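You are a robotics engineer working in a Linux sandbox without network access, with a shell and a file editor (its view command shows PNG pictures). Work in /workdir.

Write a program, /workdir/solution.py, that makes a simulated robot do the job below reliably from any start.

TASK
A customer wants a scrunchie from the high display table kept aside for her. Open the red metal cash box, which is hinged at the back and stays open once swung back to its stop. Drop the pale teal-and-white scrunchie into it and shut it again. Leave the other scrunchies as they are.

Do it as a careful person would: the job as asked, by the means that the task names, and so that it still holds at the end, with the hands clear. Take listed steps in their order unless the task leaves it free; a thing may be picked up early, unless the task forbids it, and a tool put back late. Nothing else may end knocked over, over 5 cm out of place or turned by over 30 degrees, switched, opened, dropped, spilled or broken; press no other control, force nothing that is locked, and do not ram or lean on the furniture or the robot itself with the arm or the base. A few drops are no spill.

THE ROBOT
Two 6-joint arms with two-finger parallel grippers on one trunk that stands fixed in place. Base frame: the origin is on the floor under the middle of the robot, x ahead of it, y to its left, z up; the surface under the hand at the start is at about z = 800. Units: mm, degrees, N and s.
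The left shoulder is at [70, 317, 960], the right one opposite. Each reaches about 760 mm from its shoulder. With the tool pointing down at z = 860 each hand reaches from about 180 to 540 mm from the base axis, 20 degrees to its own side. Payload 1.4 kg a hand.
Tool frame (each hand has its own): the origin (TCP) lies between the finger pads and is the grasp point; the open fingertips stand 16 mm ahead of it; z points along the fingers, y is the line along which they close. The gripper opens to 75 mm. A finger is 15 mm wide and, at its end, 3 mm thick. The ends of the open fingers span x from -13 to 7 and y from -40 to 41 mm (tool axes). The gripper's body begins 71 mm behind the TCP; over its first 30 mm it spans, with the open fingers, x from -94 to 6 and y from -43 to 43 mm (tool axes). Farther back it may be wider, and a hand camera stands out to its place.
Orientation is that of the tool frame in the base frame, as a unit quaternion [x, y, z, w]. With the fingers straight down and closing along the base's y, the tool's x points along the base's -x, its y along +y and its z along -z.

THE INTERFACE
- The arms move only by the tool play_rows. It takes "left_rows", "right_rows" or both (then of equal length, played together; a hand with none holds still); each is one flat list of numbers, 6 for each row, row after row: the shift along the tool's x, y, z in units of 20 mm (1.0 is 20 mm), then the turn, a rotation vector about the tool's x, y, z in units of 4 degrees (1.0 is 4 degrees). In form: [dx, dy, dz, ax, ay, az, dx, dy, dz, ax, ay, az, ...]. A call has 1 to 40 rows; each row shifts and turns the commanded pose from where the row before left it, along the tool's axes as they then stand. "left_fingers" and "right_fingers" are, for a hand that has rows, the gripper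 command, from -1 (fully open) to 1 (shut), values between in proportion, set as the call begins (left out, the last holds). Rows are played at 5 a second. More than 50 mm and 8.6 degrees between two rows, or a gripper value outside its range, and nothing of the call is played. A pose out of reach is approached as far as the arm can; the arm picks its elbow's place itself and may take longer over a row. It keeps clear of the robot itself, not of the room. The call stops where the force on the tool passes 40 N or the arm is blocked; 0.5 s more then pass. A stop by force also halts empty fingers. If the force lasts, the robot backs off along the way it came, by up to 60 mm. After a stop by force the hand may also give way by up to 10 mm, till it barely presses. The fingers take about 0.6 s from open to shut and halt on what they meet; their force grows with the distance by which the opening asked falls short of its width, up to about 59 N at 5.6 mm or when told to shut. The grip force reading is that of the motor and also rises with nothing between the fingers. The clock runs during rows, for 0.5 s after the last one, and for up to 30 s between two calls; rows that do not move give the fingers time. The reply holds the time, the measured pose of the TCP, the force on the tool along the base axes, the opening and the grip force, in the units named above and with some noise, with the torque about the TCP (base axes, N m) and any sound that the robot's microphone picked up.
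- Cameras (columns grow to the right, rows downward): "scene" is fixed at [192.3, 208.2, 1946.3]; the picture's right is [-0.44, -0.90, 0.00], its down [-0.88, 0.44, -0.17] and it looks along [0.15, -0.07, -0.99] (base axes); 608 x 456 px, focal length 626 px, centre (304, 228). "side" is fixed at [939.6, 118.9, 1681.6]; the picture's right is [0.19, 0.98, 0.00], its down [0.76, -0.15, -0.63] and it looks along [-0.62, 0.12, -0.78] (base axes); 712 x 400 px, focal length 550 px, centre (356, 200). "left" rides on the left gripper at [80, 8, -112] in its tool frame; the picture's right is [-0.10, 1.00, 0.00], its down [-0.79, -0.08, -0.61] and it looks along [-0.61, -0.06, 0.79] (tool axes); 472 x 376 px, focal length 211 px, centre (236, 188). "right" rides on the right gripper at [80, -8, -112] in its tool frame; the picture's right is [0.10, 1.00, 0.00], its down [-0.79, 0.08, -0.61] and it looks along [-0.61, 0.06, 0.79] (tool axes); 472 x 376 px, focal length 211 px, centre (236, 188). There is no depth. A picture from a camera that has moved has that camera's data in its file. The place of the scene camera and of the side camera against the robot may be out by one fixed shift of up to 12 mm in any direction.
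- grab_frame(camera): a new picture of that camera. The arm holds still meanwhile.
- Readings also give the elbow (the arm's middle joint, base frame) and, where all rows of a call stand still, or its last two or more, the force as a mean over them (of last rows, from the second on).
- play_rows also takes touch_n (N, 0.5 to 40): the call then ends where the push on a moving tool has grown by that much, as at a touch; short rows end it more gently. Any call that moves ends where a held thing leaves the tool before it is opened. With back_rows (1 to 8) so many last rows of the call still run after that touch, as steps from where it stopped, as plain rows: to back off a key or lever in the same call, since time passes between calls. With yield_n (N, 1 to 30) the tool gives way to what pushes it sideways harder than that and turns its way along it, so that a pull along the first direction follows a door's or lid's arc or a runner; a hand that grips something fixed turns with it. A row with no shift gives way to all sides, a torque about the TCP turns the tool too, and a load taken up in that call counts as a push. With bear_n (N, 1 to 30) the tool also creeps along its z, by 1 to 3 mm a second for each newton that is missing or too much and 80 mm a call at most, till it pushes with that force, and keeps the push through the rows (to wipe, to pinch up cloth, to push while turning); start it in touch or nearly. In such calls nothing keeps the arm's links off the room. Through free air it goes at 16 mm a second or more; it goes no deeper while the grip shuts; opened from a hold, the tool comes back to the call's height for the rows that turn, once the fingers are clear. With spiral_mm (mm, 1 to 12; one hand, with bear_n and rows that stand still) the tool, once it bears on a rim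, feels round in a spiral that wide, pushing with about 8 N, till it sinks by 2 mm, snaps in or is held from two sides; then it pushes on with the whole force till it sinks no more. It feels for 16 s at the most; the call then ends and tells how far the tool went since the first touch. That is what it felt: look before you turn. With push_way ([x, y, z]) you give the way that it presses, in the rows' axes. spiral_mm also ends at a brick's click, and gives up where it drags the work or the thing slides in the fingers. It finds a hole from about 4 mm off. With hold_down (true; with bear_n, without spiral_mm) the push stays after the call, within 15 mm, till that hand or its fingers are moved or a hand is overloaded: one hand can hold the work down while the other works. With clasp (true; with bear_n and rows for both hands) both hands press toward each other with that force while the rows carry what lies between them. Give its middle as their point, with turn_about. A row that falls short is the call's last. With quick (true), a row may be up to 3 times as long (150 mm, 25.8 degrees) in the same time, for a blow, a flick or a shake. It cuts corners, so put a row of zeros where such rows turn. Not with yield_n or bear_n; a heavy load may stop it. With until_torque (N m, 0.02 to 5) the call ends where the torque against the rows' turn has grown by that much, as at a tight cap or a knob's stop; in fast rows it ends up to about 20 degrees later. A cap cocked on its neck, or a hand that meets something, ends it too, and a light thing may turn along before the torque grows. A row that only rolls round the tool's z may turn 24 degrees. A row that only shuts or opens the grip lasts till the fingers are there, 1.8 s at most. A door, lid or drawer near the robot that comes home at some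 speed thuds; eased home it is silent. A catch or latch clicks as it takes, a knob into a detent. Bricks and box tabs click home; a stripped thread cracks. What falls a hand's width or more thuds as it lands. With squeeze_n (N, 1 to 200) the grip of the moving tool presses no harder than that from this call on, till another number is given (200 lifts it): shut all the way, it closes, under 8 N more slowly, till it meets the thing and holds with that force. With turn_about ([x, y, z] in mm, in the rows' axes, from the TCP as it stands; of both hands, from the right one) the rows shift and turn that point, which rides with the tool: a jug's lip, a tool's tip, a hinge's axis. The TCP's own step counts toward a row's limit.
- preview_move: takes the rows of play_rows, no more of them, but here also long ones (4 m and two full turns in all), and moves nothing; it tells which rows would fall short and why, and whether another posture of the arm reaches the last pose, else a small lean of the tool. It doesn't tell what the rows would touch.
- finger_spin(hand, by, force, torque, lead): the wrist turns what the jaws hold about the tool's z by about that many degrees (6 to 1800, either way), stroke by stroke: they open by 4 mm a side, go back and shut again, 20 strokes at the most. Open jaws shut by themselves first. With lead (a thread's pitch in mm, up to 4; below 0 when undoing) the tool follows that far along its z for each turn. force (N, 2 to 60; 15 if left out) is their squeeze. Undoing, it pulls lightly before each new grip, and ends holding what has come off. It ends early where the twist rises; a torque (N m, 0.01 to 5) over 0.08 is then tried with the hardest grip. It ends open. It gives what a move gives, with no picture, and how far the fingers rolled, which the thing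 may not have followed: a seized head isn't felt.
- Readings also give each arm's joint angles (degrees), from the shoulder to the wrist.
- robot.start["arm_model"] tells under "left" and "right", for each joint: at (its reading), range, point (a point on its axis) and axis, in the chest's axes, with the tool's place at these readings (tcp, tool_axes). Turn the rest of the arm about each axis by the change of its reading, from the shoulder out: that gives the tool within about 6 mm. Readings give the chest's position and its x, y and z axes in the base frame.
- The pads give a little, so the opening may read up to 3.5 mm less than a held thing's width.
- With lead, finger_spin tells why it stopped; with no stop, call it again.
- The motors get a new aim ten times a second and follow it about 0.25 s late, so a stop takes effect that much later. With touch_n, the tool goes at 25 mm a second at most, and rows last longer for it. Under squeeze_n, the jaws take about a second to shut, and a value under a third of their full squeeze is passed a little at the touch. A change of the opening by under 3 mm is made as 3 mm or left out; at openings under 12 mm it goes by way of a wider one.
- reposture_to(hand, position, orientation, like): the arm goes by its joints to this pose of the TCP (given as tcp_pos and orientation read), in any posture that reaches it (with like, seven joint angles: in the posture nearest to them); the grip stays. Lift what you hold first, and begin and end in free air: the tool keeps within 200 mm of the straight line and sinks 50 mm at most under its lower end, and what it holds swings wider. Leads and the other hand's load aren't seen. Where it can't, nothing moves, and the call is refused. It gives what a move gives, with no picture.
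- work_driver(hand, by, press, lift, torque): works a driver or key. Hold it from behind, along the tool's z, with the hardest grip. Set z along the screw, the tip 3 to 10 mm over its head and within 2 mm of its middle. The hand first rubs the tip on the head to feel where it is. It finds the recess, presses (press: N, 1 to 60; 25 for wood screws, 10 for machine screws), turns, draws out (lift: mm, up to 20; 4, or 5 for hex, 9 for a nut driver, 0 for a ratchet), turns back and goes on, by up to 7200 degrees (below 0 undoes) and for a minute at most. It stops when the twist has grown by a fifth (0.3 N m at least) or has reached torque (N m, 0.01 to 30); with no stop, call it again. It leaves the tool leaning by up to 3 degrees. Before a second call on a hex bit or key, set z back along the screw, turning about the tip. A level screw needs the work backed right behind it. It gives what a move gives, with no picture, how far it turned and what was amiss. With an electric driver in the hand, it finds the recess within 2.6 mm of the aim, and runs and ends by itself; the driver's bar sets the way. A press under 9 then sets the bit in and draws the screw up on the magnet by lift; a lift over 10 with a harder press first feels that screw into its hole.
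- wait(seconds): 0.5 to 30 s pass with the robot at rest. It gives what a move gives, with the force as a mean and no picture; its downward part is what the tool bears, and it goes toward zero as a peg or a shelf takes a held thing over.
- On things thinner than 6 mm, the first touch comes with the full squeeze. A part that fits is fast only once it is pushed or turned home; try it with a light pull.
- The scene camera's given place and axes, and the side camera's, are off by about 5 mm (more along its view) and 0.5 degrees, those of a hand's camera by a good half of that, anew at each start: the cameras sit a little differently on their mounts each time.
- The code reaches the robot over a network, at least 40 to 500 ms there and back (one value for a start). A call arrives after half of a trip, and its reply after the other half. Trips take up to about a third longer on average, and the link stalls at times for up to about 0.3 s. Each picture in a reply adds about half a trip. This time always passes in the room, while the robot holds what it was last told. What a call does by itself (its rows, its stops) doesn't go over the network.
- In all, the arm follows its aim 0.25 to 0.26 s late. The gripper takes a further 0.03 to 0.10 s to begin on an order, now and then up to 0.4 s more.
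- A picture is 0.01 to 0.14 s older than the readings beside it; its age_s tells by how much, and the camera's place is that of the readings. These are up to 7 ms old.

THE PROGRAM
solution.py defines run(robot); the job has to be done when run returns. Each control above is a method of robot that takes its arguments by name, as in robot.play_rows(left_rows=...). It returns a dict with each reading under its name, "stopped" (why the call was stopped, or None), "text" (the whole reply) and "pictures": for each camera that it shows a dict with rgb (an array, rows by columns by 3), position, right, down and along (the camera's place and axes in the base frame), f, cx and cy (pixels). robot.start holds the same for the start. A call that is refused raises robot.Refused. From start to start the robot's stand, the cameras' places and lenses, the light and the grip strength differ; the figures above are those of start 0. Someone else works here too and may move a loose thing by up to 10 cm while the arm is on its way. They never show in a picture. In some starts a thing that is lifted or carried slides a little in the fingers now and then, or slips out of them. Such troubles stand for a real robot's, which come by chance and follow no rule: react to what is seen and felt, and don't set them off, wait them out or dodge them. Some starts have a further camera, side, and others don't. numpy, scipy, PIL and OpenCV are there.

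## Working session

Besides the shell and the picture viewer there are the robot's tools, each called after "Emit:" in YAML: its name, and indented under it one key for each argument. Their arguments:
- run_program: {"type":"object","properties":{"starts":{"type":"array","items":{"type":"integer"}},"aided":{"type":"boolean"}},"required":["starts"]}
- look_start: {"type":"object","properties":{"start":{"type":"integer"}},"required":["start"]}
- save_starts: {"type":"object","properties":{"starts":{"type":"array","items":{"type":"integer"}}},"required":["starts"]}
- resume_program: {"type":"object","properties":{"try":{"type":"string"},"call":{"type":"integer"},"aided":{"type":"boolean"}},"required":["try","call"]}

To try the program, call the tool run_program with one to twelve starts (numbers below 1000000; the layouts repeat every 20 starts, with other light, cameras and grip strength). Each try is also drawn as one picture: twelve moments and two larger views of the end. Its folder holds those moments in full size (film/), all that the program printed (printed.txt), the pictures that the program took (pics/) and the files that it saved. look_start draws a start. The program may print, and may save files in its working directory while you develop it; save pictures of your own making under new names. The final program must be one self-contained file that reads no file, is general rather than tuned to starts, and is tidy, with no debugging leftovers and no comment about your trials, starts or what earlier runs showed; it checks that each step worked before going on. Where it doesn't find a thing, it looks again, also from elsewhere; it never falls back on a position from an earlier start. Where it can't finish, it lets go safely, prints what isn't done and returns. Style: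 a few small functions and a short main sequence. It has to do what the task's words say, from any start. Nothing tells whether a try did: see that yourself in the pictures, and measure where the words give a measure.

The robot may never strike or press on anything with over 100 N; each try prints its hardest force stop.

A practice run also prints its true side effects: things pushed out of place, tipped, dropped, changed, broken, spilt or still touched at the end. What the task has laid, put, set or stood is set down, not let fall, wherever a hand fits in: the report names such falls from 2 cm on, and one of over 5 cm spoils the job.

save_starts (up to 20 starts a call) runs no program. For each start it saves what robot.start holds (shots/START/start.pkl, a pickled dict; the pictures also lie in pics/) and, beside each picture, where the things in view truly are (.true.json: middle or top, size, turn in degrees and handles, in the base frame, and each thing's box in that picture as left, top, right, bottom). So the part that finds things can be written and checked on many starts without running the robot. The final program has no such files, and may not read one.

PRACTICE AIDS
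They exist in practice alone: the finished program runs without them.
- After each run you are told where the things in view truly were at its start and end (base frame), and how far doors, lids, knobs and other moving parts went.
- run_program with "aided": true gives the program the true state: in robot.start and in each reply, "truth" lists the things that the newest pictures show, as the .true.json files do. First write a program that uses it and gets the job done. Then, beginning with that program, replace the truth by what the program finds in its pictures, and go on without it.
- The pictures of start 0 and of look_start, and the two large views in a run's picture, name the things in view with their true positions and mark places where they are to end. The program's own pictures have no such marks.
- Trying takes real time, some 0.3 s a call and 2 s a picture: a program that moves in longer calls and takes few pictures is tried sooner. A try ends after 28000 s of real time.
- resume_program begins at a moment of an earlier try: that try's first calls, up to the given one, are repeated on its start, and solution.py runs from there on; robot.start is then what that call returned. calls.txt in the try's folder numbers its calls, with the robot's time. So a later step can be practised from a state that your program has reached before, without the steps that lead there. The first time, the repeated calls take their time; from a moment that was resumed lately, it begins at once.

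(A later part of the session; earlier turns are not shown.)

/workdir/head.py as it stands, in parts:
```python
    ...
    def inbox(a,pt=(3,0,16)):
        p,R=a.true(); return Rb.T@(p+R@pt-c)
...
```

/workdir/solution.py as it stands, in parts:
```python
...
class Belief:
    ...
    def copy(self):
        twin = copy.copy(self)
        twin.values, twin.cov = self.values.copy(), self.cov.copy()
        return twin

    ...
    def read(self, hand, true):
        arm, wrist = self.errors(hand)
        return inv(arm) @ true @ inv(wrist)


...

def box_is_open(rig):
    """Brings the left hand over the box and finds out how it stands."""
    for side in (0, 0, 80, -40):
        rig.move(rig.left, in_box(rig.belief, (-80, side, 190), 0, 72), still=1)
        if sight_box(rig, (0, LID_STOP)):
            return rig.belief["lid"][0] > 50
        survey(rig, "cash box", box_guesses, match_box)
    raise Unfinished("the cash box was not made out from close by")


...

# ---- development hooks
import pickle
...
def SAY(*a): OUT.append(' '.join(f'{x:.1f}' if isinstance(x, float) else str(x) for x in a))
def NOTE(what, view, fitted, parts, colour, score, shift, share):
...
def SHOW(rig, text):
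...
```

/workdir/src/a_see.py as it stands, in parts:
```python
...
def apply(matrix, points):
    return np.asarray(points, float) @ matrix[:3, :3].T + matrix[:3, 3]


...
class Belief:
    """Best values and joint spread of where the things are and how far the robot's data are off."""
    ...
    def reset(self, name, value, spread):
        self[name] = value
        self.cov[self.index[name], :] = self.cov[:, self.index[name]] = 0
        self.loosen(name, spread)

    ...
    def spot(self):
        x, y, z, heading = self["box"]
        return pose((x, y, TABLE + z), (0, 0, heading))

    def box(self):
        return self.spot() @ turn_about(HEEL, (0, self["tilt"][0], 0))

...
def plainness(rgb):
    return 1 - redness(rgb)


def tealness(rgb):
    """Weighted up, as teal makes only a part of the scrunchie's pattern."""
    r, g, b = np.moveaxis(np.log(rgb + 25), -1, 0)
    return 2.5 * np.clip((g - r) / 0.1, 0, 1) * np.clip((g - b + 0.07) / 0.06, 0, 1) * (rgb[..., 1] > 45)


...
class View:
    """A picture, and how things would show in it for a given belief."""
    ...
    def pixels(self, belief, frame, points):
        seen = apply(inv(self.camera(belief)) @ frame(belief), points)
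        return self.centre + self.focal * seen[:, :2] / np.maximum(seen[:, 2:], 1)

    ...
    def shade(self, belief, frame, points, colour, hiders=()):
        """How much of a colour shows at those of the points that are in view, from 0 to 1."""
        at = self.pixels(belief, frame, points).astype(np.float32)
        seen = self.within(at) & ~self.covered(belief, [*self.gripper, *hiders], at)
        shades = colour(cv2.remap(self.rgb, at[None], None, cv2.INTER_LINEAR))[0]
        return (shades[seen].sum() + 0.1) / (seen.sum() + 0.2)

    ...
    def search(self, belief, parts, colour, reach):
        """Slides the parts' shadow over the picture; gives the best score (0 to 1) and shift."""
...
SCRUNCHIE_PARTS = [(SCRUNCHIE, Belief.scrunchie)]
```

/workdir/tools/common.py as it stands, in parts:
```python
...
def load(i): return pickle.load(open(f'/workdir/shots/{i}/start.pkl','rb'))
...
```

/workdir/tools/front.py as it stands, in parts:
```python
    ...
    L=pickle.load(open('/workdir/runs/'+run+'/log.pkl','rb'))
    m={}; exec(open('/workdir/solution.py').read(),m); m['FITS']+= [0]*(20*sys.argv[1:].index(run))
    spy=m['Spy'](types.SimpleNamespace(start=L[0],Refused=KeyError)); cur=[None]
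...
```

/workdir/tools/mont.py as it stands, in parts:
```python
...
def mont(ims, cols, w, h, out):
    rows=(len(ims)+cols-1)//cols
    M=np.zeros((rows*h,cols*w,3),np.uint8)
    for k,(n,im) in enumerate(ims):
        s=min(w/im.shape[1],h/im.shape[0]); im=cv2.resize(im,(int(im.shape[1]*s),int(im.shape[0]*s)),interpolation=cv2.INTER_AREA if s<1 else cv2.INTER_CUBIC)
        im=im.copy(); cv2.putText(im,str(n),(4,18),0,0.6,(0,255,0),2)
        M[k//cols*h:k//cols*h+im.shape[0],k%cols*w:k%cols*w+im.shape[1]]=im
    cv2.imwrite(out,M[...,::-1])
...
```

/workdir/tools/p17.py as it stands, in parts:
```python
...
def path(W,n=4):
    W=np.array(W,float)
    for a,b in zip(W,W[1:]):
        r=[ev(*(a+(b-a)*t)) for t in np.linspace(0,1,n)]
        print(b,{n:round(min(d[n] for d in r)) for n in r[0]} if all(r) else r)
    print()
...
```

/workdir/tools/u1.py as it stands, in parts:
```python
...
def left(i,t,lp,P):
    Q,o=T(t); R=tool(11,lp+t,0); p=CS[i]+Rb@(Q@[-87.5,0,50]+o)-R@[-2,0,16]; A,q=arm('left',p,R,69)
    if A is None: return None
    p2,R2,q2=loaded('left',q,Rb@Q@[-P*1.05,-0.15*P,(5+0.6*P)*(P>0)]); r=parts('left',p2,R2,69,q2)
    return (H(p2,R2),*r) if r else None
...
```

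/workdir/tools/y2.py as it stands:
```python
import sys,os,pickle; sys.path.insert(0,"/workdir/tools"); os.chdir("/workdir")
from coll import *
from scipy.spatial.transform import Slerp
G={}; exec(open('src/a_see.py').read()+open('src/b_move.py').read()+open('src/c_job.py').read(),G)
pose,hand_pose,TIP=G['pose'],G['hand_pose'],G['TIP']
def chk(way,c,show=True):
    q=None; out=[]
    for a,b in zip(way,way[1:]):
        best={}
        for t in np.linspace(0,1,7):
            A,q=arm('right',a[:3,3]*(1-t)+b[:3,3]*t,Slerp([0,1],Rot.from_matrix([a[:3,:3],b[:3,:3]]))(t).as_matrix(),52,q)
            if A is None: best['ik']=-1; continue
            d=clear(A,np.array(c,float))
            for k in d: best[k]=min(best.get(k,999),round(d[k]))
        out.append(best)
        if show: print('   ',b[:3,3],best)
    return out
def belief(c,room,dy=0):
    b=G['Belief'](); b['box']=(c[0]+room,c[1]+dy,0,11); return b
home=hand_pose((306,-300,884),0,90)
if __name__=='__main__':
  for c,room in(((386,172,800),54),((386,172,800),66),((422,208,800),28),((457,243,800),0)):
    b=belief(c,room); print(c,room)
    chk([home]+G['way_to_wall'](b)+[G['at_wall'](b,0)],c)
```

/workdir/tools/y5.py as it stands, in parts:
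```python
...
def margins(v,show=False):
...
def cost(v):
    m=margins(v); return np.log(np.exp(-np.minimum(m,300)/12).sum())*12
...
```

```bash
cd /workdir && cat tools/w1.py; cat tools/w2.py; ls runs/056_start0 view | head -80
```

```text
# replays logged runs and stores (view, prior) at each scrunchie match
import pickle, numpy as np, glob, sys, os, copy
def harvest(d, job):
    log=pickle.load(open(d+'/log.pkl','rb'))
    G={'__name__':'m'}
    see=open('src/a_see_v10.py').read()
    if job=='v9': see=see.replace("def shade(self, belief, frame, points, colour):","def shade(self, belief, points, colour):\n        frame=lambda _: np.eye(4)")
    exec(see+open('src/b_move_v8.py').read()+open(f'src/c_job_{job}.py').read(),G)
    G.update(SAY=lambda *a:None,SHOW=lambda *a:None,NOTE=lambda *a:None,TRUTH={},print=lambda *a:None)
    class R:
        Refused=KeyError; start=log[0]; k=0
        def __getattr__(s,n):
            def f(**kw): R.k+=1; return log[R.k]
            return f
    out=[]; old=G['match_scrunchie']; state={}
    oldview=G['Rig'].view
    def view(self,cam):
        v=oldview(self,cam); state.update(k=R.k,width=self.left.width,read=self.left.read.copy(),mount=self.left.mount.copy()); return v
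    G['Rig'].view=view
    def m(view,belief,reach):
        res=old(view,belief,reach)
        truth=[t for r in log[:R.k+1] for t in r.get('truth',[]) if t['name']=='scrunchie']
        out.append(dict(run=d,k=state['k'],name=view.name,pic=log[state['k']]['pictures'][view.name],width=state['width'],read=state['read'],mount=state['mount'],values=belief.values.copy(),cov=belief.cov.copy(),reach=reach,old=None if res is None else res['scrunchie'].copy(),truth=log[state['k']].get('truth')))
        return res
    G['match_scrunchie']=m
    try: G['run'](R())
    except Exception as e: print(d,'ERR',repr(e))
    print(d,len(out),R.k,len(log)); return out
from multiprocessing import Pool
jobs=[(d,j) for r,j in (('050','v8'),('051','v9'),('052','v10')) for d in sorted(glob.glob(f'runs/{r}_*'))]
with Pool(4) as p: res=p.starmap(harvest,jobs)
pickle.dump([r for r in res if r],open('view/scr.pkl','wb'))
import pickle, numpy as np, sys, types
sys.path.insert(0,'tools'); from mont import mont
exec(open('src/a_see.py').read())
np.set_printoptions(precision=1, suppress=True, linewidth=200)
RUNS=pickle.load(open('view/scr.pkl','rb'))
def mk(e):
    arm=types.SimpleNamespace(width=e['width'],mount=e['mount'],side='left',read=e['read'])
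    v=View(e['name'],e['pic'],arm if e['name']=='left' else None,None if e['name']=='left' else arm)
    b=Belief(); b.values=e['values'].copy(); b.cov=e['cov'].copy(); return v,b
def truth(run):
    log=pickle.load(open(run[0]['run']+'/log.pkl','rb'))
    S=[t for t in log[0]['truth'] if t['name']=='scrunchie' and t['centre'][2]>960]
    return np.array(min(S,key=lambda t:t['centre'][1])['centre'],float)
if __name__=='__main__':
    ims=[]
    for run in RUNS:
        e=[e for e in run if e['name']=='left'][1]; v,b=mk(e); b['scrunchie']=truth(run)
        c=v.pixels(b,Belief.scrunchie,[(0,0,0)])[0].astype(int)
        crop=np.pad(v.rgb,((80,80),(80,80),(0,0)))[c[1]:c[1]+160,c[0]:c[0]+160]
        ims.append((e['run'][5:8]+e['run'][14:],crop.astype(np.uint8)))
    mont(ims,7,240,240,'view/scr.png')
runs/056_start0:
calls.txt
film
film.png
fit000.jpg
fit001.jpg
fit002.jpg
fit003.jpg
fit004.jpg
fit005.jpg
fit006.jpg
fit007.jpg
fit008.jpg
fit009.jpg
fit010.jpg
fit011.jpg
fit012.jpg
fit013.jpg
fit014.jpg
fit015.jpg
fit016.jpg
fit017.jpg
fit018.jpg
fit019.jpg
fit020.jpg
fit021.jpg
fit022.jpg
fit023.jpg
fit024.jpg
fit025.jpg
fit026.jpg
fit027.jpg
fit028.jpg
fit029.jpg
fit030.jpg
fit031.jpg
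fit032.jpg
fit033.jpg
fit034.jpg
fit035.jpg
fit036.jpg
fit037.jpg
fit038.jpg
fit039.jpg
fit040.jpg
fit041.jpg
fit042.jpg
fit043.jpg
fit044.jpg
fit045.jpg
fit046.jpg
fit047.jpg
fit048.jpg
log.pkl
out.txt
pics
printed.txt
solution.py

view:
a.png
b.png
foot.png
hang.png
m.png
o1.txt
probe.pkl
sc1.png
sc2.png
scr.pkl
scr.png
scr_cloth.png
scr_hole.png
scr_old.png
scr_truth.pkl
sd.png
shape.pkl
w1.png
y1.txt
y5.txt
```

```bash
cd /workdir && cat > tools/z1.py <<'E'
# harvest: left views at box_is_open with the lid open, with the belief after the box's fit
import pickle,numpy as np,glob,os,sys
def harvest(d):
    log=pickle.load(open(d+'/log.pkl','rb')); src=open(d+'/solution.py').read(); src=src[:src.index('# ---- development hooks')]
    G={'__name__':'m'}; exec(src,G)
    G.update(SAY=lambda *a:None,SHOW=lambda *a:None,NOTE=lambda *a:None,TRUTH={},print=lambda *a:None)
    class R:
        Refused=KeyError; start=log[0]; k=0
        def __getattr__(s,n):
            def f(**kw): R.k+=1; return log[R.k]
            return f
    out=[]; old=G['box_is_open']; st={'laid':False}
    def bio(rig):
        r=old(rig)
        if r and 'left' in log[R.k].get('pictures',{}):
            b=rig.belief
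            out.append(dict(run=d,k=R.k,pic=log[R.k]['pictures']['left'],width=rig.left.width,read=rig.left.read.copy(),mount=rig.left.mount.copy(),vals={n:b[n].copy() for n in b.index},cov={(n,m):b.cov[np.ix_(b.index[n],b.index[m])] for n in b.index for m in b.index},truth=log[R.k].get('truth')))
        return r
    G['box_is_open']=bio
    try: G['run'](R())
    except Exception as e: print(d,'ERR',repr(e))
    print(d,len(out),R.k,len(log),flush=True); return out
res=[e for r in ('052','053','054','055','056') for d in sorted(glob.glob(f'/workdir/runs/{r}_*')) for e in harvest(d)]
pickle.dump(res,open('/workdir/view/inbox.pkl','wb'))
E
time OMP_NUM_THREADS=1 python3 tools/z1.py; cat view/y5.txt; cat tools/mont.py
```

```text
386 70 [ 160. -140. 1000.] {'hat': 38, 'elbow': 37, 'q2': 37}
386 70 [200. -20. 970.] {'pole': 23, 'elbow': 37, 'q2': 49}
386 70 [270.  82. 932.] {'pole': 24, 'bag': 13, 'left': 22, 'elbow': 48}
386 70 [311.  97. 862.] {'pole': 31, 'bag': 1, 'hb': 33, 'plat': 41, 'table': 48, 'box': 45, 'left': 28, 'elbow': 17, 'q5': 59, 'q6': 48}
386 54 [ 160. -140. 1000.] {'hat': 38, 'elbow': 37, 'q2': 37}
386 54 [200. -20. 970.] {'pole': 23, 'elbow': 37, 'q2': 49}
386 54 [254.  92. 932.] {'pole': 28, 'bag': 27, 'left': 22, 'elbow': 49}
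386 54 [295. 107. 862.] {'pole': 40, 'bag': 12, 'hb': 47, 'plat': 40, 'table': 48, 'box': 45, 'left': 28, 'elbow': 18, 'q5': 53, 'q6': 44}
457 0 [ 160. -140. 1000.] {'elbow': 37, 'q2': 37}
457 0 [200. -20. 970.] {'elbow': 37, 'q2': 49}
457 0 [271. 159. 932.] {'pole': 50, 'left': 22, 'elbow': 54}
457 0 [312. 174. 862.] {'pole': 49, 'plat': 41, 'table': 48, 'box': 45, 'left': 28, 'elbow': 53, 'q5': 49, 'q6': 42}
29.109005445946394
import pickle, numpy as np, cv2, sys
def mont(ims, cols, w, h, out):
    rows=(len(ims)+cols-1)//cols
    M=np.zeros((rows*h,cols*w,3),np.uint8)
    for k,(n,im) in enumerate(ims):
        s=min(w/im.shape[1],h/im.shape[0]); im=cv2.resize(im,(int(im.shape[1]*s),int(im.shape[0]*s)),interpolation=cv2.INTER_AREA if s<1 else cv2.INTER_CUBIC)
        im=im.copy(); cv2.putText(im,str(n),(4,18),0,0.6,(0,255,0),2)
        M[k//cols*h:k//cols*h+im.shape[0],k%cols*w:k%cols*w+im.shape[1]]=im
    cv2.imwrite(out,M[...,::-1])
if __name__=='__main__':
    S={}
    for i in range(20):
        try: S[i]=pickle.load(open(f'shots/{i}/start.pkl','rb'))
        except: pass
    L=[(i,s['pictures']['scene']['rgb']) for i,s in S.items()]
    mont(L[:9],3,608,456,'view/sc1.png'); mont(L[9:],3,608,456,'view/sc2.png')
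    L=[(i,s['pictures']['side']['rgb']) for i,s in S.items() if 'side' in s['pictures']]
    mont(L,4,500,300,'view/sd.png')Traceback (most recent call last):
  File "/workdir/tools/z1.py", line 23, in <module>
    res=[e for r in ('052','053','054','055','056') for d in sorted(glob.glob(f'/workdir/runs/{r}_*')) for e in harvest(d)]
                                                                                                                ~~~~~~~^^^
  File "/workdir/tools/z1.py", line 12, in harvest
    out=[]; old=G['box_is_open']; st={'laid':False}
                ~^^^^^^^^^^^^^^^
KeyError: 'box_is_open'

real	0m2.459s
user	0m1.122s
sys	0m0.171s
```

```bash
cd /workdir && for r in 052_start20 053_start16 054_start0 055_start41 056_start0; do echo $r; grep -c box_is_open runs/$r/solution.py; done; grep -n "^def " runs/053_start16/solution.py | tail -42 | tr '\n' ' '; sed -n '/^def stow_scrunchie/,/^# ---/p;/^def scrunchie_in_box/,/^def /p' runs/053_start16/solution.py; sed -n '/^def scrunchie_in_box/,/^def /p' runs/055_start41/solution.py
```

```text
052_start20
0
053_start16
7
054_start0
7
055_start41
7
056_start0
8
522:def match_scrunchie(view, guesses, reach): 536:def survey(rig, name, guesses, match): 549:def step_aside(rig): 558:def sight_box(rig): 564:def sight_front(rig, arm, loose): 575:def sight_scrunchie(rig, afresh=False): 582:def box_is_open(rig): 592:def line_up(rig, arm, goal, sight, far, near, tolerance): 617:def at_lip(belief, angle, pitch=51, out=0): 622:def holds_lip(rig): 626:def pinch_lip(rig): 654:def follow_lip(rig, part): 667:def lid_is_free(rig): 676:def lift_lip(rig): 693:def at_wall(belief, out, heading=24): 698:def way_to_wall(belief): 705:def prop_wall(rig): 722:def pry(rig): 742:def free_catch(rig): 759:def slide_box(rig, part): 772:def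 swing_open(rig): 783:def let_go(rig): 791:def open_box(rig): 811:def at_ring(belief, centre, pitch, out=None): 820:def holds_scrunchie(rig): 824:def scrunchie_in_box(rig): 830:def ring_pitch(rig, limit=78): 837:def locate_scrunchie(rig): 849:def pick_scrunchie(rig, pitch): 864:def lay_scrunchie(rig, centre, pitch): 876:def carry_scrunchie(rig, pitch): 885:def stow_scrunchie(rig): 900:def put_back(rig): 914:def at_edge(belief, angle, pitch, depth, upper, gap=0): 920:def lower_lid(rig): 949:def press_lid(rig): 962:def shut_box(rig): 976:def run(robot): 999:def SAY(*a): OUT.append(' '.join(f'{x:.1f}' if isinstance(x, float) else str(x) for x in a)) 1000:def NOTE(what, view, fitted, parts, colour, score, shift, share): 1013:def SHOW(rig, text): 1037:def run(robot): def scrunchie_in_box(rig):
    place = apply(inv(rig.belief.box()), rig.belief["scrunchie"])
    SAY('in box', place)
    return bool(np.all(abs(place) < (55, 95, 42)))


def ring_pitch(rig, limit=78):
def stow_scrunchie(rig):
    survey(rig, "teal scrunchie", scrunchie_guesses, match_scrunchie)
    if not locate_scrunchie(rig):
        return False
    if scrunchie_in_box(rig):
        return True
    pitch = ring_pitch(rig, 78 if rig.belief["scrunchie"][2] > TABLE + 100 else 50)
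    SAY('pitch', pitch)
    if not (pick_scrunchie(rig, pitch) and carry_scrunchie(rig, pitch)):
        put_back(rig)
        return False
    lay_scrunchie(rig, apply(rig.belief.box(), (0, 10, 18)), pitch)
    return sight_scrunchie(rig) and scrunchie_in_box(rig)


def put_back(rig):
    """Returns the scrunchie to where it was taken from, if it is held."""
    if holds_scrunchie(rig):
        pitch, centre = -np.degrees(np.arcsin(rig.where(rig.left)[2, 2])), rig.belief["scrunchie"]
        step_aside(rig)
        rig.move(rig.left, at_ring(rig.belief, centre, pitch))
        lay_scrunchie(rig, centre, pitch)


# ---------------------------------------------------------------- shutting
def scrunchie_in_box(rig):
    place = apply(inv(rig.belief.box()), rig.belief["scrunchie"])
    SAY('in box', place)
    return bool(np.all(abs(place) < (55, 95, 42)))


def ring_pitch(rig, limit=78):
```

```bash
cd /workdir && sed -i "s/('052','053'/('053'/" tools/z1.py && time OMP_NUM_THREADS=1 python3 tools/z1.py; tail -5 view/y5.txt
```

```text
/workdir/runs/053_start16 1 176 177
/workdir/runs/053_start30 2 87 88
/workdir/runs/053_start31 2 107 108
/workdir/runs/053_start33 2 115 116
/workdir/runs/053_start34 2 125 126
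/workdir/runs/053_start36 1 138 139
/workdir/runs/054_start0 0 10 11
/workdir/runs/055_start41 2 88 89
/workdir/runs/055_start42 1 108 109
/workdir/runs/055_start44 2 102 103
/workdir/runs/055_start45 2 104 105
/workdir/runs/055_start46 1 113 114
/workdir/runs/055_start47 1 117 118
/workdir/runs/055_start48 2 102 103
Still running in the background as job /tmp/bash_jobs.1000/372faf765028 (pid 12877).
```

```bash
cd /workdir && python3 - <<'E'
import pickle,glob
seen=set()
for d in sorted(glob.glob('runs/05[0-6]_*')):
    try: L=pickle.load(open(d+'/log.pkl','rb'))
    except: continue
    for k,r in enumerate(L[1:],1):
        if 'time' in r and ('out of reach' in r['text'] or r.get('stopped')):
            t=[x for x in r['text'].split('\n') if not x.startswith(('time','left_','right_','chest','left joints','right joints'))]
            key=''.join(c for c in ' '.join(t) if not c.isdigit())[:90]
            if key not in seen: seen.add(key); print(d[5:],k,r.get('stopped'),t)
E
grep -n "pull\|  ! " runs/053_start16/out.txt | head -40 | cut -c1-220
```

```text
050_start10 23 None ["right hand out of reach, approached as far as the arm can: row 5 (row 5: the arm would meet the robot's body; short by 7.0 mm and 1.0 degrees)"]
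050_start9 45 stopped in row 39 (left hand): the held thing left the tool; the commanded pose is now the measured one ['stopped in row 39 (left hand): the held thing left the tool; the commanded pose is now the measured one']
052_start16 76 stopped in row 7 (left hand): the force on the tool changed by as much as was asked; the commanded pose now lies on the row's line, as far along as the tool got ["stopped in row 7 (left hand): the force on the tool changed by as much as was asked; the commanded pose now lies on the row's line, as far along as the tool got"]
052_start30 45 None ['left hand out of reach, approached as far as the arm can: row 4 (row 4: joint 4 at its end (1 is at the shoulder); short by 24.0 mm and 0.0 degrees)']
056_start0 54 stopped in row 3 (right hand): the force on the tool passed its limit at 40 N (the readings are from after the stop); the commanded pose is now the measured one ['stops so far: 1, the hardest at 40 N', 'stopped in row 3 (right hand): the force on the tool passed its limit at 40 N (the readings are from after the stop); the commanded pose is now the measured one']
056_start0 115 None ["left hand out of reach, approached as far as the arm can: row 14 (row 14: the arm would meet the robot's body; short by 7.0 mm and 0.0 degrees)", 'stops so far: 1, the hardest at 40 N']
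056_start1 123 stopped in row 40 (left hand): the held thing left the tool; the commanded pose is now the measured one ['stops so far: 1, the hardest at 40 N', 'stopped in row 40 (left hand): the held thing left the tool; the commanded pose is now the measured one']
1:  ! 2 left hand OOR: row 9 (row 9: joint 4 at its end (1 is at the shoulder); short by 15.0 mm and 0.0 deg
21:  ! 34 right hand OOR: row 4 (row 4: the arm would meet the robot's body; short by 5.0 mm and 0.0 degrees)
22:  ! 35 right hand OOR: row 1 (row 1: the arm would meet the robot's body; short by 8.0 mm and 1.0 degrees)
24:  ! 36 right hand OOR: row 1 (row 1: the arm would meet the robot's body; short by 7.0 mm and 1.0 degrees)
25:pull 10 7.0 0  l [-92.1   0.   53.5] F[-1.7 -0.1 -6.1] w69.7 h0p59 r [-91.5  -1.7  26.4] F[-3.1 -2.9  2.6] w52.0 h23p15 box [17.8 -1.1 14.4] -1.0 8 lid 0.1
26:pull end  l [-91.9   0.1  53.4] F[-4.2  1.5 -6.2] w69.7 h0p59 r [-91.4  -1.7  26.4] F[-3.5 -2.7  2.5] w52.0 h23p15 box [17.8 -1.1 14.4] -1.0 8 lid 0.1
53:pull 10 7.0 63  l [-93.1  -0.8  52.7] F[ 6.6 -1.6 -7.4] w69.7 h2p49 r [-70.1   0.1  21.1] F[-12.7  -5.6   7.8] w51.2 h21p13 box [24.7 -2.6 19.1] -1.0 10 lid 0.2
55:pull 16 8.3 84  l [-94.4   0.5  51.7] F[13.2  0.5 -7.7] w69.6 h2p49 r [-67.8  -0.3  19. ] F[-18.7  -6.4  10.1] w50.9 h22p13 box [24.6 -2.3 19.3] 0.0 10 lid 0.2
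57:pull 22 9.6 105  l [-92.5   1.   61.4] F[17.4  0.3 -4.4] w69.6 h2p47 r [-63.7  -2.3  17.5] F[-23.7  -5.9  11.2] w50.2 h21p13 box [30.4 -0.7  7.4] 0.0 0 lid 13.4
58:pull end  l [-87.4   0.7  65.6] F[-0.9 -1.4 -1. ] w69.6 h2p46 r [-67.6   3.2  24.1] F[-5.6 -2.4  5.4] w51.9 h22p11 box [31.4 -0.9  7.6] 0.0 0 lid 13.9
64:  ! 95 left hand would fall short: row 1 (row 1: joint 4 at its end (1 is at the shoulder); short by 39.0 m
65:  ! 96 left hand would fall short: row 1 (row 1: joint 4 at its end (1 is at the shoulder); short by 22.0 m
66:  ! 98 left hand would fall short: row 1 (row 1: joint 4 at its end (1 is at the shoulder); short by 67.0 m
67:  ! 99 left hand would fall short: row 1 (row 1: joint 4 at its end (1 is at the shoulder); short by 51.0 m
68:  ! 100 left hand would fall short: row 1 (row 1: joint 4 at its end (1 is at the shoulder); short by 33.0 m
69:  ! 101 left hand would fall short: row 1 (row 1: the arm can't take that pose from this posture; short by 1
70:  ! 104 stopped in row 5 (left hand): the held thing left the tool; the commanded pose is now the measured o
77:  ! 114 left hand would fall short: row 1, 2 (row 1: joint 4 at its end (1 is at the shoulder); short by 101
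78:  ! 115 left hand would fall short: row 1 (row 1: joint 4 at its end (1 is at the shoulder); short by 55.0 m
83:  ! 121 left hand would fall short: row 1, 2 (row 1: joint 4 at its end (1 is at the shoulder); short by 25.
84:  ! 122 left hand would fall short: row 1 (row 1: joint 4 at its end (1 is at the shoulder); short by 16.0 m
91:  ! 135 left hand OOR: row 3 (row 3: joint 4 at its end (1 is at the shoulder); short by 6.0 mm and 0.0 degr
93:  ! 137 heard: thud
94:  ! 138 left hand OOR: row 1 (row 1: joint 4 at its end (1 is at the shoulder); short by 8.0 mm and 0.0 degr
99:  ! 142 left hand would fall short: row 1, 2 (row 1: joint 4 at its end (1 is at the shoulder); short by 85.
100:  ! 143 left hand would fall short: row 1 (row 1: joint 4 at its end (1 is at the shoulder); short by 25.0 m
107:  ! 150 left hand would fall short: row 1, 2 (row 1: joint 4 at its end (1 is at the shoulder); short by 85.
108:  ! 151 left hand would fall short: row 1 (row 1: joint 4 at its end (1 is at the shoulder); short by 25.0 m
116:  ! 160 left hand would fall short: row 1, 2 (row 1: joint 4 at its end (1 is at the shoulder); short by 89.
117:  ! 161 left hand would fall short: row 1 (row 1: joint 4 at its end (1 is at the shoulder); short by 33.0 m
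124:  ! 168 left hand would fall short: row 1, 2 (row 1: joint 4 at its end (1 is at the shoulder); short by 87.
125:  ! 169 left hand would fall short: row 1 (row 1: joint 4 at its end (1 is at the shoulder); short by 31.0 m
```

```bash
cd /workdir && tail -10 /tmp/bash_jobs.1000/372faf765028/stdout; tail -28 view/y5.txt; ps aux | grep y5 | head -3
```

```text
/workdir/runs/056_start3 13 353 354
/workdir/runs/056_start4 4 175 176
/workdir/runs/056_start42 4 182 183
/workdir/runs/056_start47 4 148 149
/workdir/runs/056_start5 4 149 150
386 54 [295. 107. 862.] {'pole': 37, 'bag': 22, 'hb': 47, 'plat': 40, 'table': 48, 'box': 45, 'left': 41, 'elbow': 17, 'q5': 53, 'q6': 44, 'trunk': 35}
457 0 [ 148. -105. 1075.] {'q2': 48}
457 0 [188.   6. 986.] {'trunk': 54}
457 0 [173. 125. 964.] {'left': 53, 'trunk': 42}
457 0 [312. 174. 862.] {'pole': 51, 'plat': 41, 'table': 48, 'box': 45, 'left': 41, 'elbow': 51, 'q5': 49, 'q6': 42, 'trunk': 52}
6 21.7 [ 152. -112. 1018.   46.   55.  -13.  202.   -2.  983.   42.   59.  -26. -261.  -40.  128.   39.   53.   21.]
7 21.6 [ 144. -117. 1022.   52.   56.  -16.  195.    5.  988.   45.   56.  -23. -268.  -39.  130.   38.   54.   13.]
8 20.5 [ 141. -117. 1022.   57.   56.  -16.  194.    5.  981.   47.   57.  -22. -273.  -45.  130.   42.   55.   10.]
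9 20.5 [ 141. -112. 1029.   59.   57.  -14.  194.    4.  981.   48.   58.  -21. -272.  -50.  128.   43.   54.    7.]
10 20.6 [ 141. -107. 1038.   57.   56.  -12.  194.   -1.  986.   50.   59.  -18. -274.  -57.  137.   42.   53.    8.]
11 20.6 [ 143. -119. 1040.   57.   56.  -14.  194.   -1.  990.   49.   58.  -15. -275.  -60.  138.   42.   53.    6.]
12 20.5 [ 142. -113. 1041.   63.   54.  -16.  193.   -6.  989.   55.   58.  -13. -275.  -54.  147.   42.   52.    5.]
13 20.2 [ 146. -121. 1050.   64.   53.  -14.  192.   -6.  988.   54.   59.  -14. -280.  -56.  146.   43.   55.    5.]
14 20.0 [ 149. -115. 1055.   63.   54.  -15.  194.  -11.  987.   53.   57.  -13. -281.  -51.  148.   45.   56.    6.]
15 20.1 [ 144. -116. 1066.   62.   54.  -17.  190.   -8.  988.   53.   58.  -13. -281.  -55.  150.   44.   57.    6.]
16 19.3 [ 151. -114. 1066.   62.   54.  -20.  189.   -8.  991.   55.   59.  -12. -284.  -54.  151.   42.   58.    4.]
17 19.5 [ 153. -115. 1076.   67.   53.  -20.  188.   -6.  987.   53.   58.  -15. -286.  -55.  155.   42.   58.    1.]
18 19.5 [ 149. -112. 1069.   69.   54.  -20.  189.   -3.  988.   54.   58.  -16. -287.  -59.  151.   41.   59.    4.]
19 19.7 [ 150. -108. 1068.   74.   54.  -17.  188.   -1.  986.   54.   60.  -15. -290.  -58.  147.   42.   58.    2.]
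20 19.1 [ 145. -108. 1077.   74.   52.  -19.  189.    2.  984.   56.   62.  -15. -293.  -58.  151.   43.   60.    1.]
21 19.3 [ 148. -105. 1075.   75.   51.  -20.  188.    6.  986.   57.   62.  -17. -298.  -58.  149.   44.   61.    4.]
386 70 [ 148. -105. 1075.] {'hat': 31, 'q2': 48}
386 70 [188.   6. 986.] {'pole': 55, 'hat': 52, 'trunk': 54}
386 70 [172.  48. 964.] {'hat': 56, 'trunk': 48}
386 70 [311.  97. 862.] {'pole': 28, 'bag': 8, 'hb': 33, 'plat': 41, 'table': 48, 'box': 45, 'left': 41, 'elbow': 16, 'q5': 59, 'q6': 48, 'trunk': 54}
386 54 [ 148. -105. 1075.] {'hat': 31, 'q2': 48}
386 54 [188.   6. 986.] {'pole': 55, 'hat': 52, 'trunk': 54}
386 54 [156.  58. 964.] {'trunk': 33}
386 54 [295. 107. 862.] {'pole': 37, 'bag': 22, 'hb': 47, 'plat': 40, 'table': 48, 'box': 45, 'left': 41, 'elbow': 17, 'q5': 53, 'q6': 44, 'trunk': 35}
457 0 [ 148. -105. 1075.] {'q2': 48}
457 0 [188.   6. 986.] {'trunk': 54}
457 0 [173. 125. 964.] {'left': 53, 'trunk': 42}
457 0 [312. 174. 862.] {'pole': 51, 'plat': 41, 'table': 48, 'box': 45, 'left': 41, 'elbow': 51, 'q5': 49, 'q6': 42, 'trunk': 52}
agent    13188  0.0  0.0   4320  2644 ?        S    17:50   0:00 grep y5
```

```bash
cd /workdir && cat > tools/y6.py <<'E'
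import y5
from y5 import *
def w1(v,b): return [hand_pose((220,-280,1000),20,75),hand_pose((150,-120,1020),50,56,-10),hand_pose((185,10,985),52,60,-10),b.spot()@hand_pose((-265,-40,135),40,54,10,TIP),G['at_wall'](b,75,26)]
def w2(v,b): return [hand_pose((220,-280,1000),20,75),hand_pose((150,-120,1020),50,56,-10),hand_pose((185,40,980),52,58,0),G['at_wall'](b,75,26)]
def w3(v,b): return [hand_pose((220,-280,1000),20,75),hand_pose((150,-120,1020),50,56,-10),hand_pose((180,20,985),52,58,0),b.spot()@hand_pose((-235,-40,110),35,45,40,TIP),G['at_wall'](b,75,26)]
for w in (w1,w2,w3):
    y5.way=w; margins(v0,True); print(cost(v0))
E
cd tools && python3 y6.py
```

```text
386 70 [ 150. -120. 1020.] {'hat': 30, 'elbow': 53, 'q2': 48}
386 70 [185.  10. 985.] {'pole': 48, 'hat': 57, 'elbow': 56, 'trunk': 55}
386 70 [199.  70. 950.] {'bag': 57, 'hat': 58, 'left': 60, 'trunk': 55}
386 70 [311.  97. 862.] {'pole': 31, 'bag': 5, 'hb': 33, 'plat': 41, 'table': 48, 'box': 45, 'left': 31, 'elbow': 17, 'q5': 59, 'q6': 48, 'trunk': 55}
386 54 [ 150. -120. 1020.] {'hat': 30, 'elbow': 53, 'q2': 48}
386 54 [185.  10. 985.] {'pole': 48, 'hat': 57, 'elbow': 56, 'trunk': 55}
386 54 [183.  80. 950.] {'left': 60, 'trunk': 37}
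386 54 [295. 107. 862.] {'pole': 40, 'bag': 19, 'hb': 47, 'plat': 40, 'table': 48, 'box': 45, 'left': 31, 'elbow': 18, 'q5': 53, 'q6': 44, 'trunk': 38}
457 0 [ 150. -120. 1020.] {'elbow': 53, 'q2': 48}
457 0 [185.  10. 985.] {'elbow': 56, 'trunk': 55}
457 0 [200. 147. 950.] {'left': 51, 'trunk': 52}
457 0 [312. 174. 862.] {'pole': 53, 'plat': 41, 'table': 48, 'box': 45, 'left': 31, 'elbow': 53, 'q5': 49, 'q6': 42}
20.733424327766436
386 70 [ 150. -120. 1020.] {'hat': 30, 'elbow': 53, 'q2': 48}
386 70 [185.  40. 980.] {'pole': 47, 'elbow': 57, 'trunk': 52}
386 70 [311.  97. 862.] {'pole': 26, 'bag': 8, 'hb': 33, 'plat': 41, 'table': 48, 'hat': 51, 'box': 45, 'left': 40, 'elbow': 16, 'q5': 59, 'q6': 48}
386 54 [ 150. -120. 1020.] {'hat': 30, 'elbow': 53, 'q2': 48}
386 54 [185.  40. 980.] {'pole': 47, 'elbow': 57, 'trunk': 52}
386 54 [295. 107. 862.] {'pole': 33, 'bag': 19, 'hb': 47, 'plat': 40, 'table': 48, 'hat': 53, 'box': 45, 'left': 43, 'elbow': 17, 'q5': 53, 'q6': 44, 'trunk': 54}
457 0 [ 150. -120. 1020.] {'elbow': 53, 'q2': 48}
457 0 [185.  40. 980.] {'elbow': 57, 'trunk': 52}
457 0 [312. 174. 862.] {'pole': 34, 'plat': 41, 'table': 48, 'box': 45, 'left': 48, 'elbow': 43, 'q5': 49, 'q6': 42, 'trunk': 60}
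19.21414560956632
386 70 [ 150. -120. 1020.] {'hat': 30, 'elbow': 53, 'q2': 48}
386 70 [180.  20. 985.] {'pole': 47, 'elbow': 56, 'trunk': 53}
386 70 [228.  74. 923.] {'pole': 50, 'bag': 51, 'hat': 57, 'left': 36, 'elbow': 48, 'trunk': 42}
386 70 [311.  97. 862.] {'pole': 30, 'bag': 7, 'hb': 33, 'plat': 41, 'table': 48, 'box': 45, 'left': 38, 'elbow': 17, 'q5': 59, 'q6': 48, 'trunk': 57}
386 54 [ 150. -120. 1020.] {'hat': 30, 'elbow': 53, 'q2': 48}
386 54 [180.  20. 985.] {'pole': 47, 'elbow': 56, 'trunk': 53}
386 54 [212.  84. 923.] {'left': 36, 'elbow': 50, 'trunk': 28}
386 54 [295. 107. 862.] {'pole': 39, 'bag': 19, 'hb': 47, 'plat': 40, 'table': 48, 'box': 45, 'left': 38, 'elbow': 18, 'q5': 53, 'q6': 44, 'trunk': 44}
457 0 [ 150. -120. 1020.] {'elbow': 53, 'q2': 48}
457 0 [180.  20. 985.] {'elbow': 56, 'trunk': 53}
457 0 [229. 151. 923.] {'left': 36, 'trunk': 42}
457 0 [312. 174. 862.] {'pole': 57, 'plat': 41, 'table': 48, 'box': 45, 'left': 38, 'elbow': 53, 'q5': 49, 'q6': 42}
22.99871176294434
```

```bash
cd /workdir && cat > tools/z2.py <<'E'
import pickle, numpy as np, sys, types
sys.path.insert(0,'tools'); from mont import mont
exec(open('src/a_see.py').read())
np.set_printoptions(precision=1, suppress=True, linewidth=200)
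E=pickle.load(open('view/inbox.pkl','rb'))
def mk(e):
    arm=types.SimpleNamespace(width=e['width'],mount=e['mount'],side='left',read=e['read'])
    v=View('left',e['pic'],arm,None); b=Belief()
    for n in e['vals']:
        b[n]=e['vals'][n]
        for m in e['vals']: b.cov[np.ix_(b.index[n],b.index[m])]=e['cov'][n,m]
    return v,b
if __name__=='__main__':
    ims=[]
    for i,e in enumerate(E):
        v,b=mk(e); c=v.pixels(b,Belief.box,[(0,0,16)])[0].astype(int)
        crop=np.pad(v.rgb,((120,120),(120,120),(0,0)))[c[1]+40:c[1]+200,c[0]:c[0]+240]
        ims.append((f"{i}:{e['run'][15:17]}/{e['run'][23:]}",crop.astype(np.uint8)))
    mont(ims,9,180,120,'view/a.png'); print(len(E))
E
python3 tools/z2.py
```

```text
63
```

View /workdir/view/a.png

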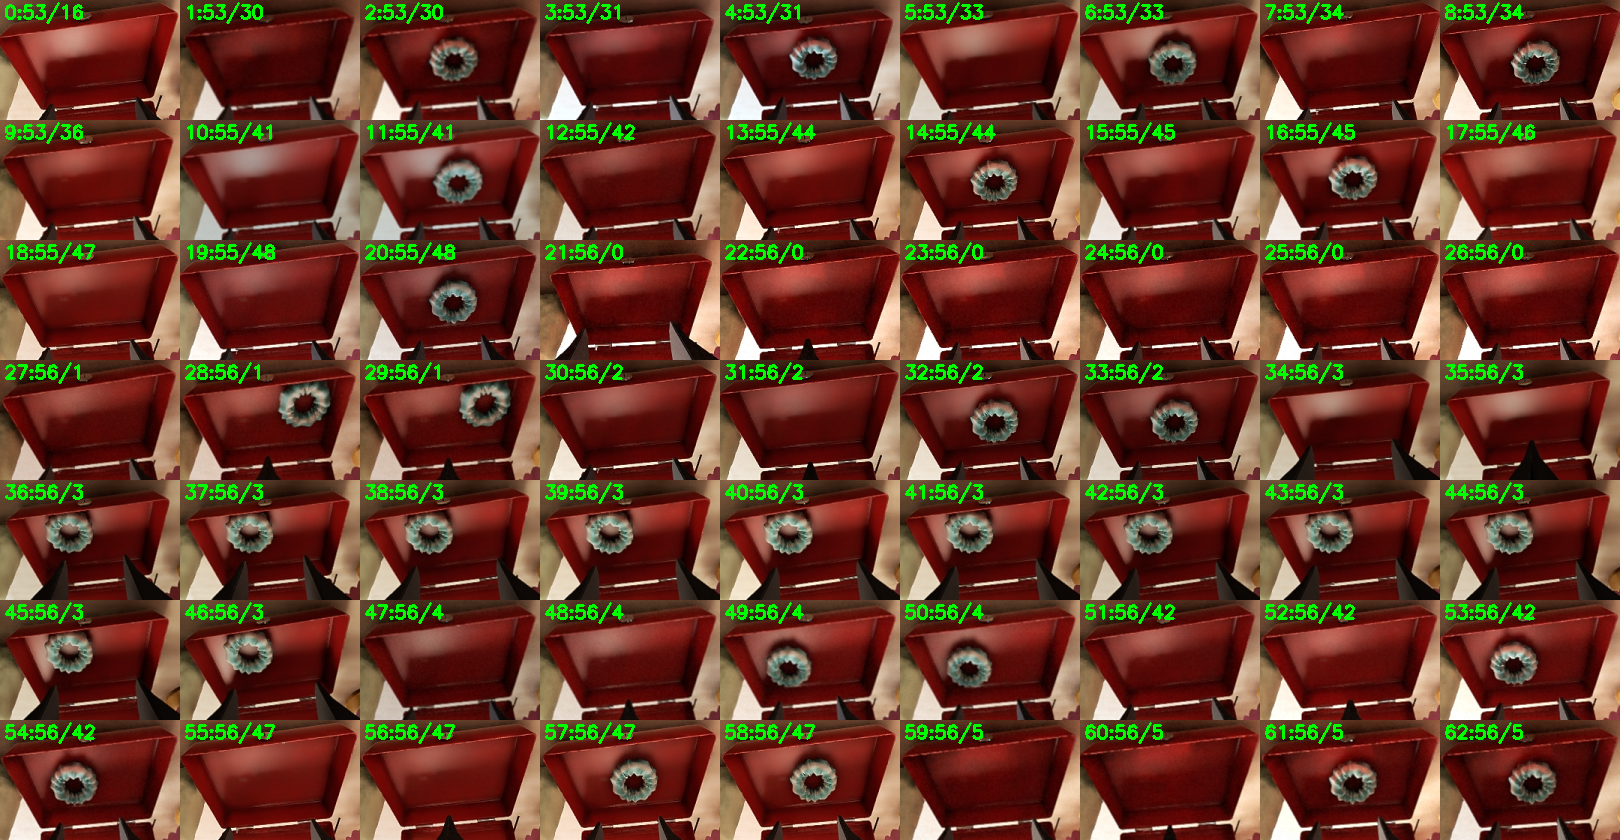

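```bash
cd /workdir && cat > tools/z3.py <<'E'
exec(open('tools/z2.py').read().split("if __name__")[0])
POS={2,4,6,8,11,14,16,20,28,29,32,33,49,50,53,54,57,58,61,62}|set(range(36,47))
def greenish(rgb):
    r,g,b=np.moveaxis(np.log(rgb+25),-1,0); return np.clip((g-r+.3)/.3,0,1)*(rgb[...,1]>30)
def both(rgb): return (plainness(rgb)+tealness(rgb))/2
FLOOR=[(x,y,20) for x in range(-64,65,4) for y in range(-104,105,4)]
R=[]
for i,e in enumerate(E):
    v,g=mk(e); g.reset("scrunchie", apply(g.box(), (0, 0, 16)), (50, 80, 10)); g.reset('lean',0,1)
    o=[v.search(g,SCRUNCHIE_PARTS,c,72)[0] for c in (plainness,tealness,both,greenish)]
    o+=[v.shade(g,Belief.box,FLOOR,c) for c in (tealness,greenish)]
    R.append(o)
R=np.array(R); p=np.array([i in POS for i in range(len(E))])
np.set_printoptions(precision=3)
print('pos min',R[p].min(0),R[p].argmin(0)); print('neg max',R[~p].max(0),np.flatnonzero(~p)[R[~p].argmax(0)]); print(np.sort(R[p],0)[:6])
E
python3 tools/z3.py; cat runs/056_start3/out.txt | cut -c1-150 | sed -n 1,400p | grep -v "^  fit\|servo" | tail -50
```

```text
pos min [0.436 0.303 0.335 0.343 0.138 0.133] [ 8  8  8  8  9 30]
neg max [0.382 0.181 0.191 0.308 0.    0.041] [34 21 34 26 35 10]
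[[0.436 0.303 0.335 0.343 0.138 0.133]
 [0.444 0.358 0.374 0.373 0.141 0.134]
 [0.587 0.526 0.601 0.461 0.142 0.136]
 [0.599 0.534 0.608 0.464 0.143 0.136]
 [0.601 0.564 0.62  0.473 0.145 0.137]
 [0.605 0.609 0.641 0.487 0.156 0.138]]
foot True 8.8
pull end  l [-86.9   3.   49.7] F[ 4.7 -1.1  4.1] w69.8 h0p64 r [-73.6  17.   22.3] F[-8.7 -9.4  2.7] w50.7 h27p15 box [65.8  1.6 12. ] 0.0 0 lid 7.7
foot True 6.4
foot True 15.6
slide [-53.   -2.1] 3.8  l [-85.1   0.  101.1] F[ 6.4 -3.1 -2.8] w69.8 box [53.   3.8  1. ] -1.0 0 lid 15.6
slide [-7.3  0.6] 0.2  l [-84.1  -0.  104. ] F[ 6.2 -2.6 -1.9] w69.7 box [9.6 2.  1. ] 2.0 0 lid 16.7
  ! 209 left hand would fall short: row 1 (row 1: joint 4 at its end (1 is at the shoulder); short by 21.0 m
  ! 211 left hand would fall short: row 1 (row 1: joint 4 at its end (1 is at the shoulder); short by 40.0 m
  ! 212 left hand would fall short: row 1 (row 1: joint 4 at its end (1 is at the shoulder); short by 22.0 m
swing 76 70  l [131.8   5.  212.3] F[-4.8  2.3  3.8] w69.4 box [6.7 2.6 1. ] 2.0 1 lid 105.0
TRY put the teal scrunchie into it
  ! 225 left hand would fall short: row 1 (row 1: joint 4 at its end (1 is at the shoulder); short by 32.0 m
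  ! 231 left hand would fall short: row 1 (row 1: joint 4 at its end (1 is at the shoulder); short by 9.0 mm
pitch 73
down [ -5.6 -27.2 -12.1] [4.8 1.  1.6]
grip 22.6
DROP -0.2
TRY put the teal scrunchie into it
  ! 256 left hand would fall short: row 1 (row 1: joint 4 at its end (1 is at the shoulder); short by 13.0 m
  ! 262 left hand would fall short: row 1 (row 1: joint 4 at its end (1 is at the shoulder); short by 17.0 m
pitch 73
down [ -6.6  22.7 -11. ] [3.5 1.6 1.8]
grip 21.8
laid  l [-33.4  -7.2  27.4] F[-2.3  2.8 16.2] w16.5 box [5.8 2.7 1. ] 2.0 0 lid 105.0
TRY shut the cash box
caged  l [120.   58.4 152.3] F[ 0.2 -0.7  2.2] w62.1 box [9.9 2.7 9. ] 2.0 7 lid 105.0
tipped  l [ 34.8  60.8 161.3] F[ 3.2 -1.6  1. ] w62.1 box [5.8 2.7 1. ] 2.0 0 lid 105.0
low  l [-63.3  62.5  80.3] F[0.9 1.4 1.5] w62.1 box [5.8 2.7 1. ] 2.0 0 lid 105.0
down  l [-61.2  59.2  77.9] F[-0.1 -0.5  6.7] w61.9 box [5.8 2.7 1. ] 2.0 0 lid 105.0
TRY shut the cash box
caged  l [121.5  60.3 154.9] F[ 1.5 -1.2  3.6] w62.8 box [5.8 2.6 9. ] 3.0 6 lid 105.0
tipped  l [ 34.   60.8 162.6] F[ 3.  -2.8  1.9] w62.9 box [2.7 2.4 1. ] 3.0 0 lid 105.0
low  l [-61.8  62.6  82.1] F[0.5 2.4 4.2] w62.8 box [2.7 2.4 1. ] 3.0 0 lid 105.0
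down  l [-61.6  59.9  80.3] F[-0.1  0.4  8.5] w62.5 box [2.7 2.4 1. ] 3.0 0 lid 105.0
TRY shut the cash box
caged  l [120.9  61.1 155.1] F[-1.2 -1.   2.3] w62.9 box [-0.4  2.2  8. ] 4.0 5 lid 105.0
tipped  l [ 35.   62.6 162.6] F[1.5 0.2 1.2] w63.0 box [-3.6  2.1  1. ] 4.0 0 lid 105.0
low  l [-61.9  63.6  82.8] F[2.1 0.  3.7] w62.9 box [-3.6  2.1  1. ] 4.0 0 lid 105.0
down  l [-60.6  60.2  80.8] F[-0.6  1.5  9.6] w62.6 box [-3.6  2.1  1. ] 4.0 0 lid 105.0
TRY shut the cash box
caged  l [121.5  60.3 156.9] F[-1.8 -0.3  2.4] w62.5 box [-7.6  2.4  7. ] 6.0 5 lid 105.0
tipped  l [ 33.8  62.  163.4] F[ 4.7 -4.   2.8] w62.6 box [-10.8   2.3   1. ] 6.0 0 lid 105.0
low  l [-62.   63.9  82.5] F[1.5 0.3 3.4] w62.5 box [-10.8   2.3   1. ] 6.0 0 lid 105.0
down  l [-61.3  61.6  81.5] F[-0.1  0.   9.2] w62.1 box [-10.8   2.3   1. ] 6.0 0 lid 105.0
TRY shut the cash box
caged  l [121.2  61.1 157.6] F[-2.5 -0.9  3.2] w63.7 box [-13.6   3.5   7. ] 8.0 5 lid 105.0
tipped  l [ 36.   61.6 163.6] F[ 3.4 -2.1  1.8] w63.7 box [-16.7   3.5   1. ] 8.0 0 lid 105.0
low  l [-61.9  64.8  83.1] F[ 2.3 -0.5  0.1] w63.7 box [-16.7   3.5   1. ] 8.0 0 lid 105.0
down  l [-61.3  62.5  81.3] F[-0.3  0.5  8.4] w63.2 box [-16.7   3.5   1. ] 8.0 0 lid 105.0
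end  l [-86.4  11.1 180.1] F[-2.3  2.4 -2.4] w75.0 box [-22.7   4.9   1. ] 9.0 0 lid 105.0
```

```bash
cd /workdir && cat > tools/z3.py <<'E'
exec(open('tools/z2.py').read().split("if __name__")[0])
POS={2,4,6,8,11,14,16,20,28,29,32,33,49,50,53,54,57,58,61,62}|set(range(36,47))
def greenish(rgb):
    r,g,b=np.moveaxis(np.log(rgb+25),-1,0); return np.clip((g-r+.3)/.3,0,1)*(rgb[...,1]>30)
def green2(rgb):
    r,g,b=np.moveaxis(np.log(rgb+25),-1,0); return np.clip((g-r+.15)/.15,0,1)*(rgb[...,1]>30)
FLOOR=[(x,y,20) for x in range(-64,65,4) for y in range(-104,105,4)]
RIM=[(x,y,56) for x in range(-84,85,6) for y in range(-126,127,6) if x==-84 or abs(y)==126]
np.set_printoptions(precision=3); p=np.array([i in POS for i in range(len(E))])
for gain in ((1,1,1),(1.08,1,.92),(.92,1,1.08),(1.05,.95,1.05),(.6,.6,.6),(1.5,1.5,1.5)):
  R=[]
  for i,e in enumerate(E):
    v,g=mk(e); v.rgb=np.clip(v.rgb*np.float32(gain),0,255)
    R.append([v.shade(g,Belief.box,FLOOR,c) for c in (tealness,greenish,green2)]+[v.shade(g,Belief.box,RIM,c) for c in (tealness,green2)])
  R=np.array(R)
  print(gain,'pos min',R[p].min(0)[:3],'neg max',R[~p].max(0)[:3],'rim max',R.max(0)[3:])
E
python3 tools/z3.py; ls runs/055_start46/pics | tail -22 | tr '\n' ' '; grep -v "servo" runs/055_start46/out.txt | cut -c1-130 | sed -n '/laid/,$p' | head -8
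```

```text
(1, 1, 1) pos min [0.138 0.133 0.105] neg max [0.    0.041 0.004] rim max [0.006 0.251]
(1.08, 1, 0.92) pos min [0.078 0.112 0.079] neg max [0.    0.019 0.   ] rim max [0.001 0.22 ]
(0.92, 1, 1.08) pos min [0.165 0.154 0.134] neg max [0.    0.074 0.031] rim max [0.326 0.378]
(1.05, 0.95, 1.05) pos min [0.057 0.105 0.073] neg max [0.    0.014 0.   ] rim max [0.001 0.134]
(0.6, 0.6, 0.6) pos min [0.091 0.132 0.106] neg max [0.    0.049 0.007] rim max [0.005 0.261]
(1.5, 1.5, 1.5) pos min [0.139 0.133 0.105] neg max [0.    0.038 0.004] rim max [0.001 0.368]
077_left.json 077_left.png 096_left.json 096_left.png 099_scene.json 099_scene.png 100_side.json 100_side.png 104_left.json 104_left.png 106_left.json 106_left.png 112_left.json 112_left.png 118_left.json 118_left.png 127_left.json 127_left.png 130_scene.json 130_scene.png 131_side.json 131_side.png laid  l [ -0.6 -17.9  23.4] F[-0.1 -0.6  1.7] w13.6
  fit21 scr left 0.26 [0 4] teal 0.23 sh 0.70 [1.4]
TRY put the teal scrunchie into it
  fit22 scr scene 0.22 [-164   88] teal 0.24 sh 0.00 [1.]
  fit23 scr scene 0.21 [-160  100] teal 0.10 sh 0.00 [1.]
  fit24 scr side 0.22 [176  92] teal 0.18 sh 0.00 [1.]
  fit25 scr side 0.21 [136  52] teal 0.00 sh 0.00 [1.]
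  ! 110 left hand OOR: row 3 (row 3: joint 4 at its end (1 is at the shoulder); short by 15.0 mm and 1.0 deg
```

```bash
cd /workdir && sed -i 's/^RIM=.*/RIM=[(x,y,52) for x in range(-82,80,4) for y in range(-118,119,4) if x==-82 or abs(y)==118]/' tools/z3.py && python3 tools/z3.py
```

```text
(1, 1, 1) pos min [0.138 0.133 0.105] neg max [0.    0.041 0.004] rim max [0.001 0.001]
(1.08, 1, 0.92) pos min [0.078 0.112 0.079] neg max [0.    0.019 0.   ] rim max [0.001 0.001]
(0.92, 1, 1.08) pos min [0.165 0.154 0.134] neg max [0.    0.074 0.031] rim max [0.001 0.001]
(1.05, 0.95, 1.05) pos min [0.057 0.105 0.073] neg max [0.    0.014 0.   ] rim max [0.001 0.001]
(0.6, 0.6, 0.6) pos min [0.091 0.132 0.106] neg max [0.    0.049 0.007] rim max [0.001 0.001]
(1.5, 1.5, 1.5) pos min [0.139 0.133 0.105] neg max [0.    0.038 0.004] rim max [0.001 0.01 ]
```

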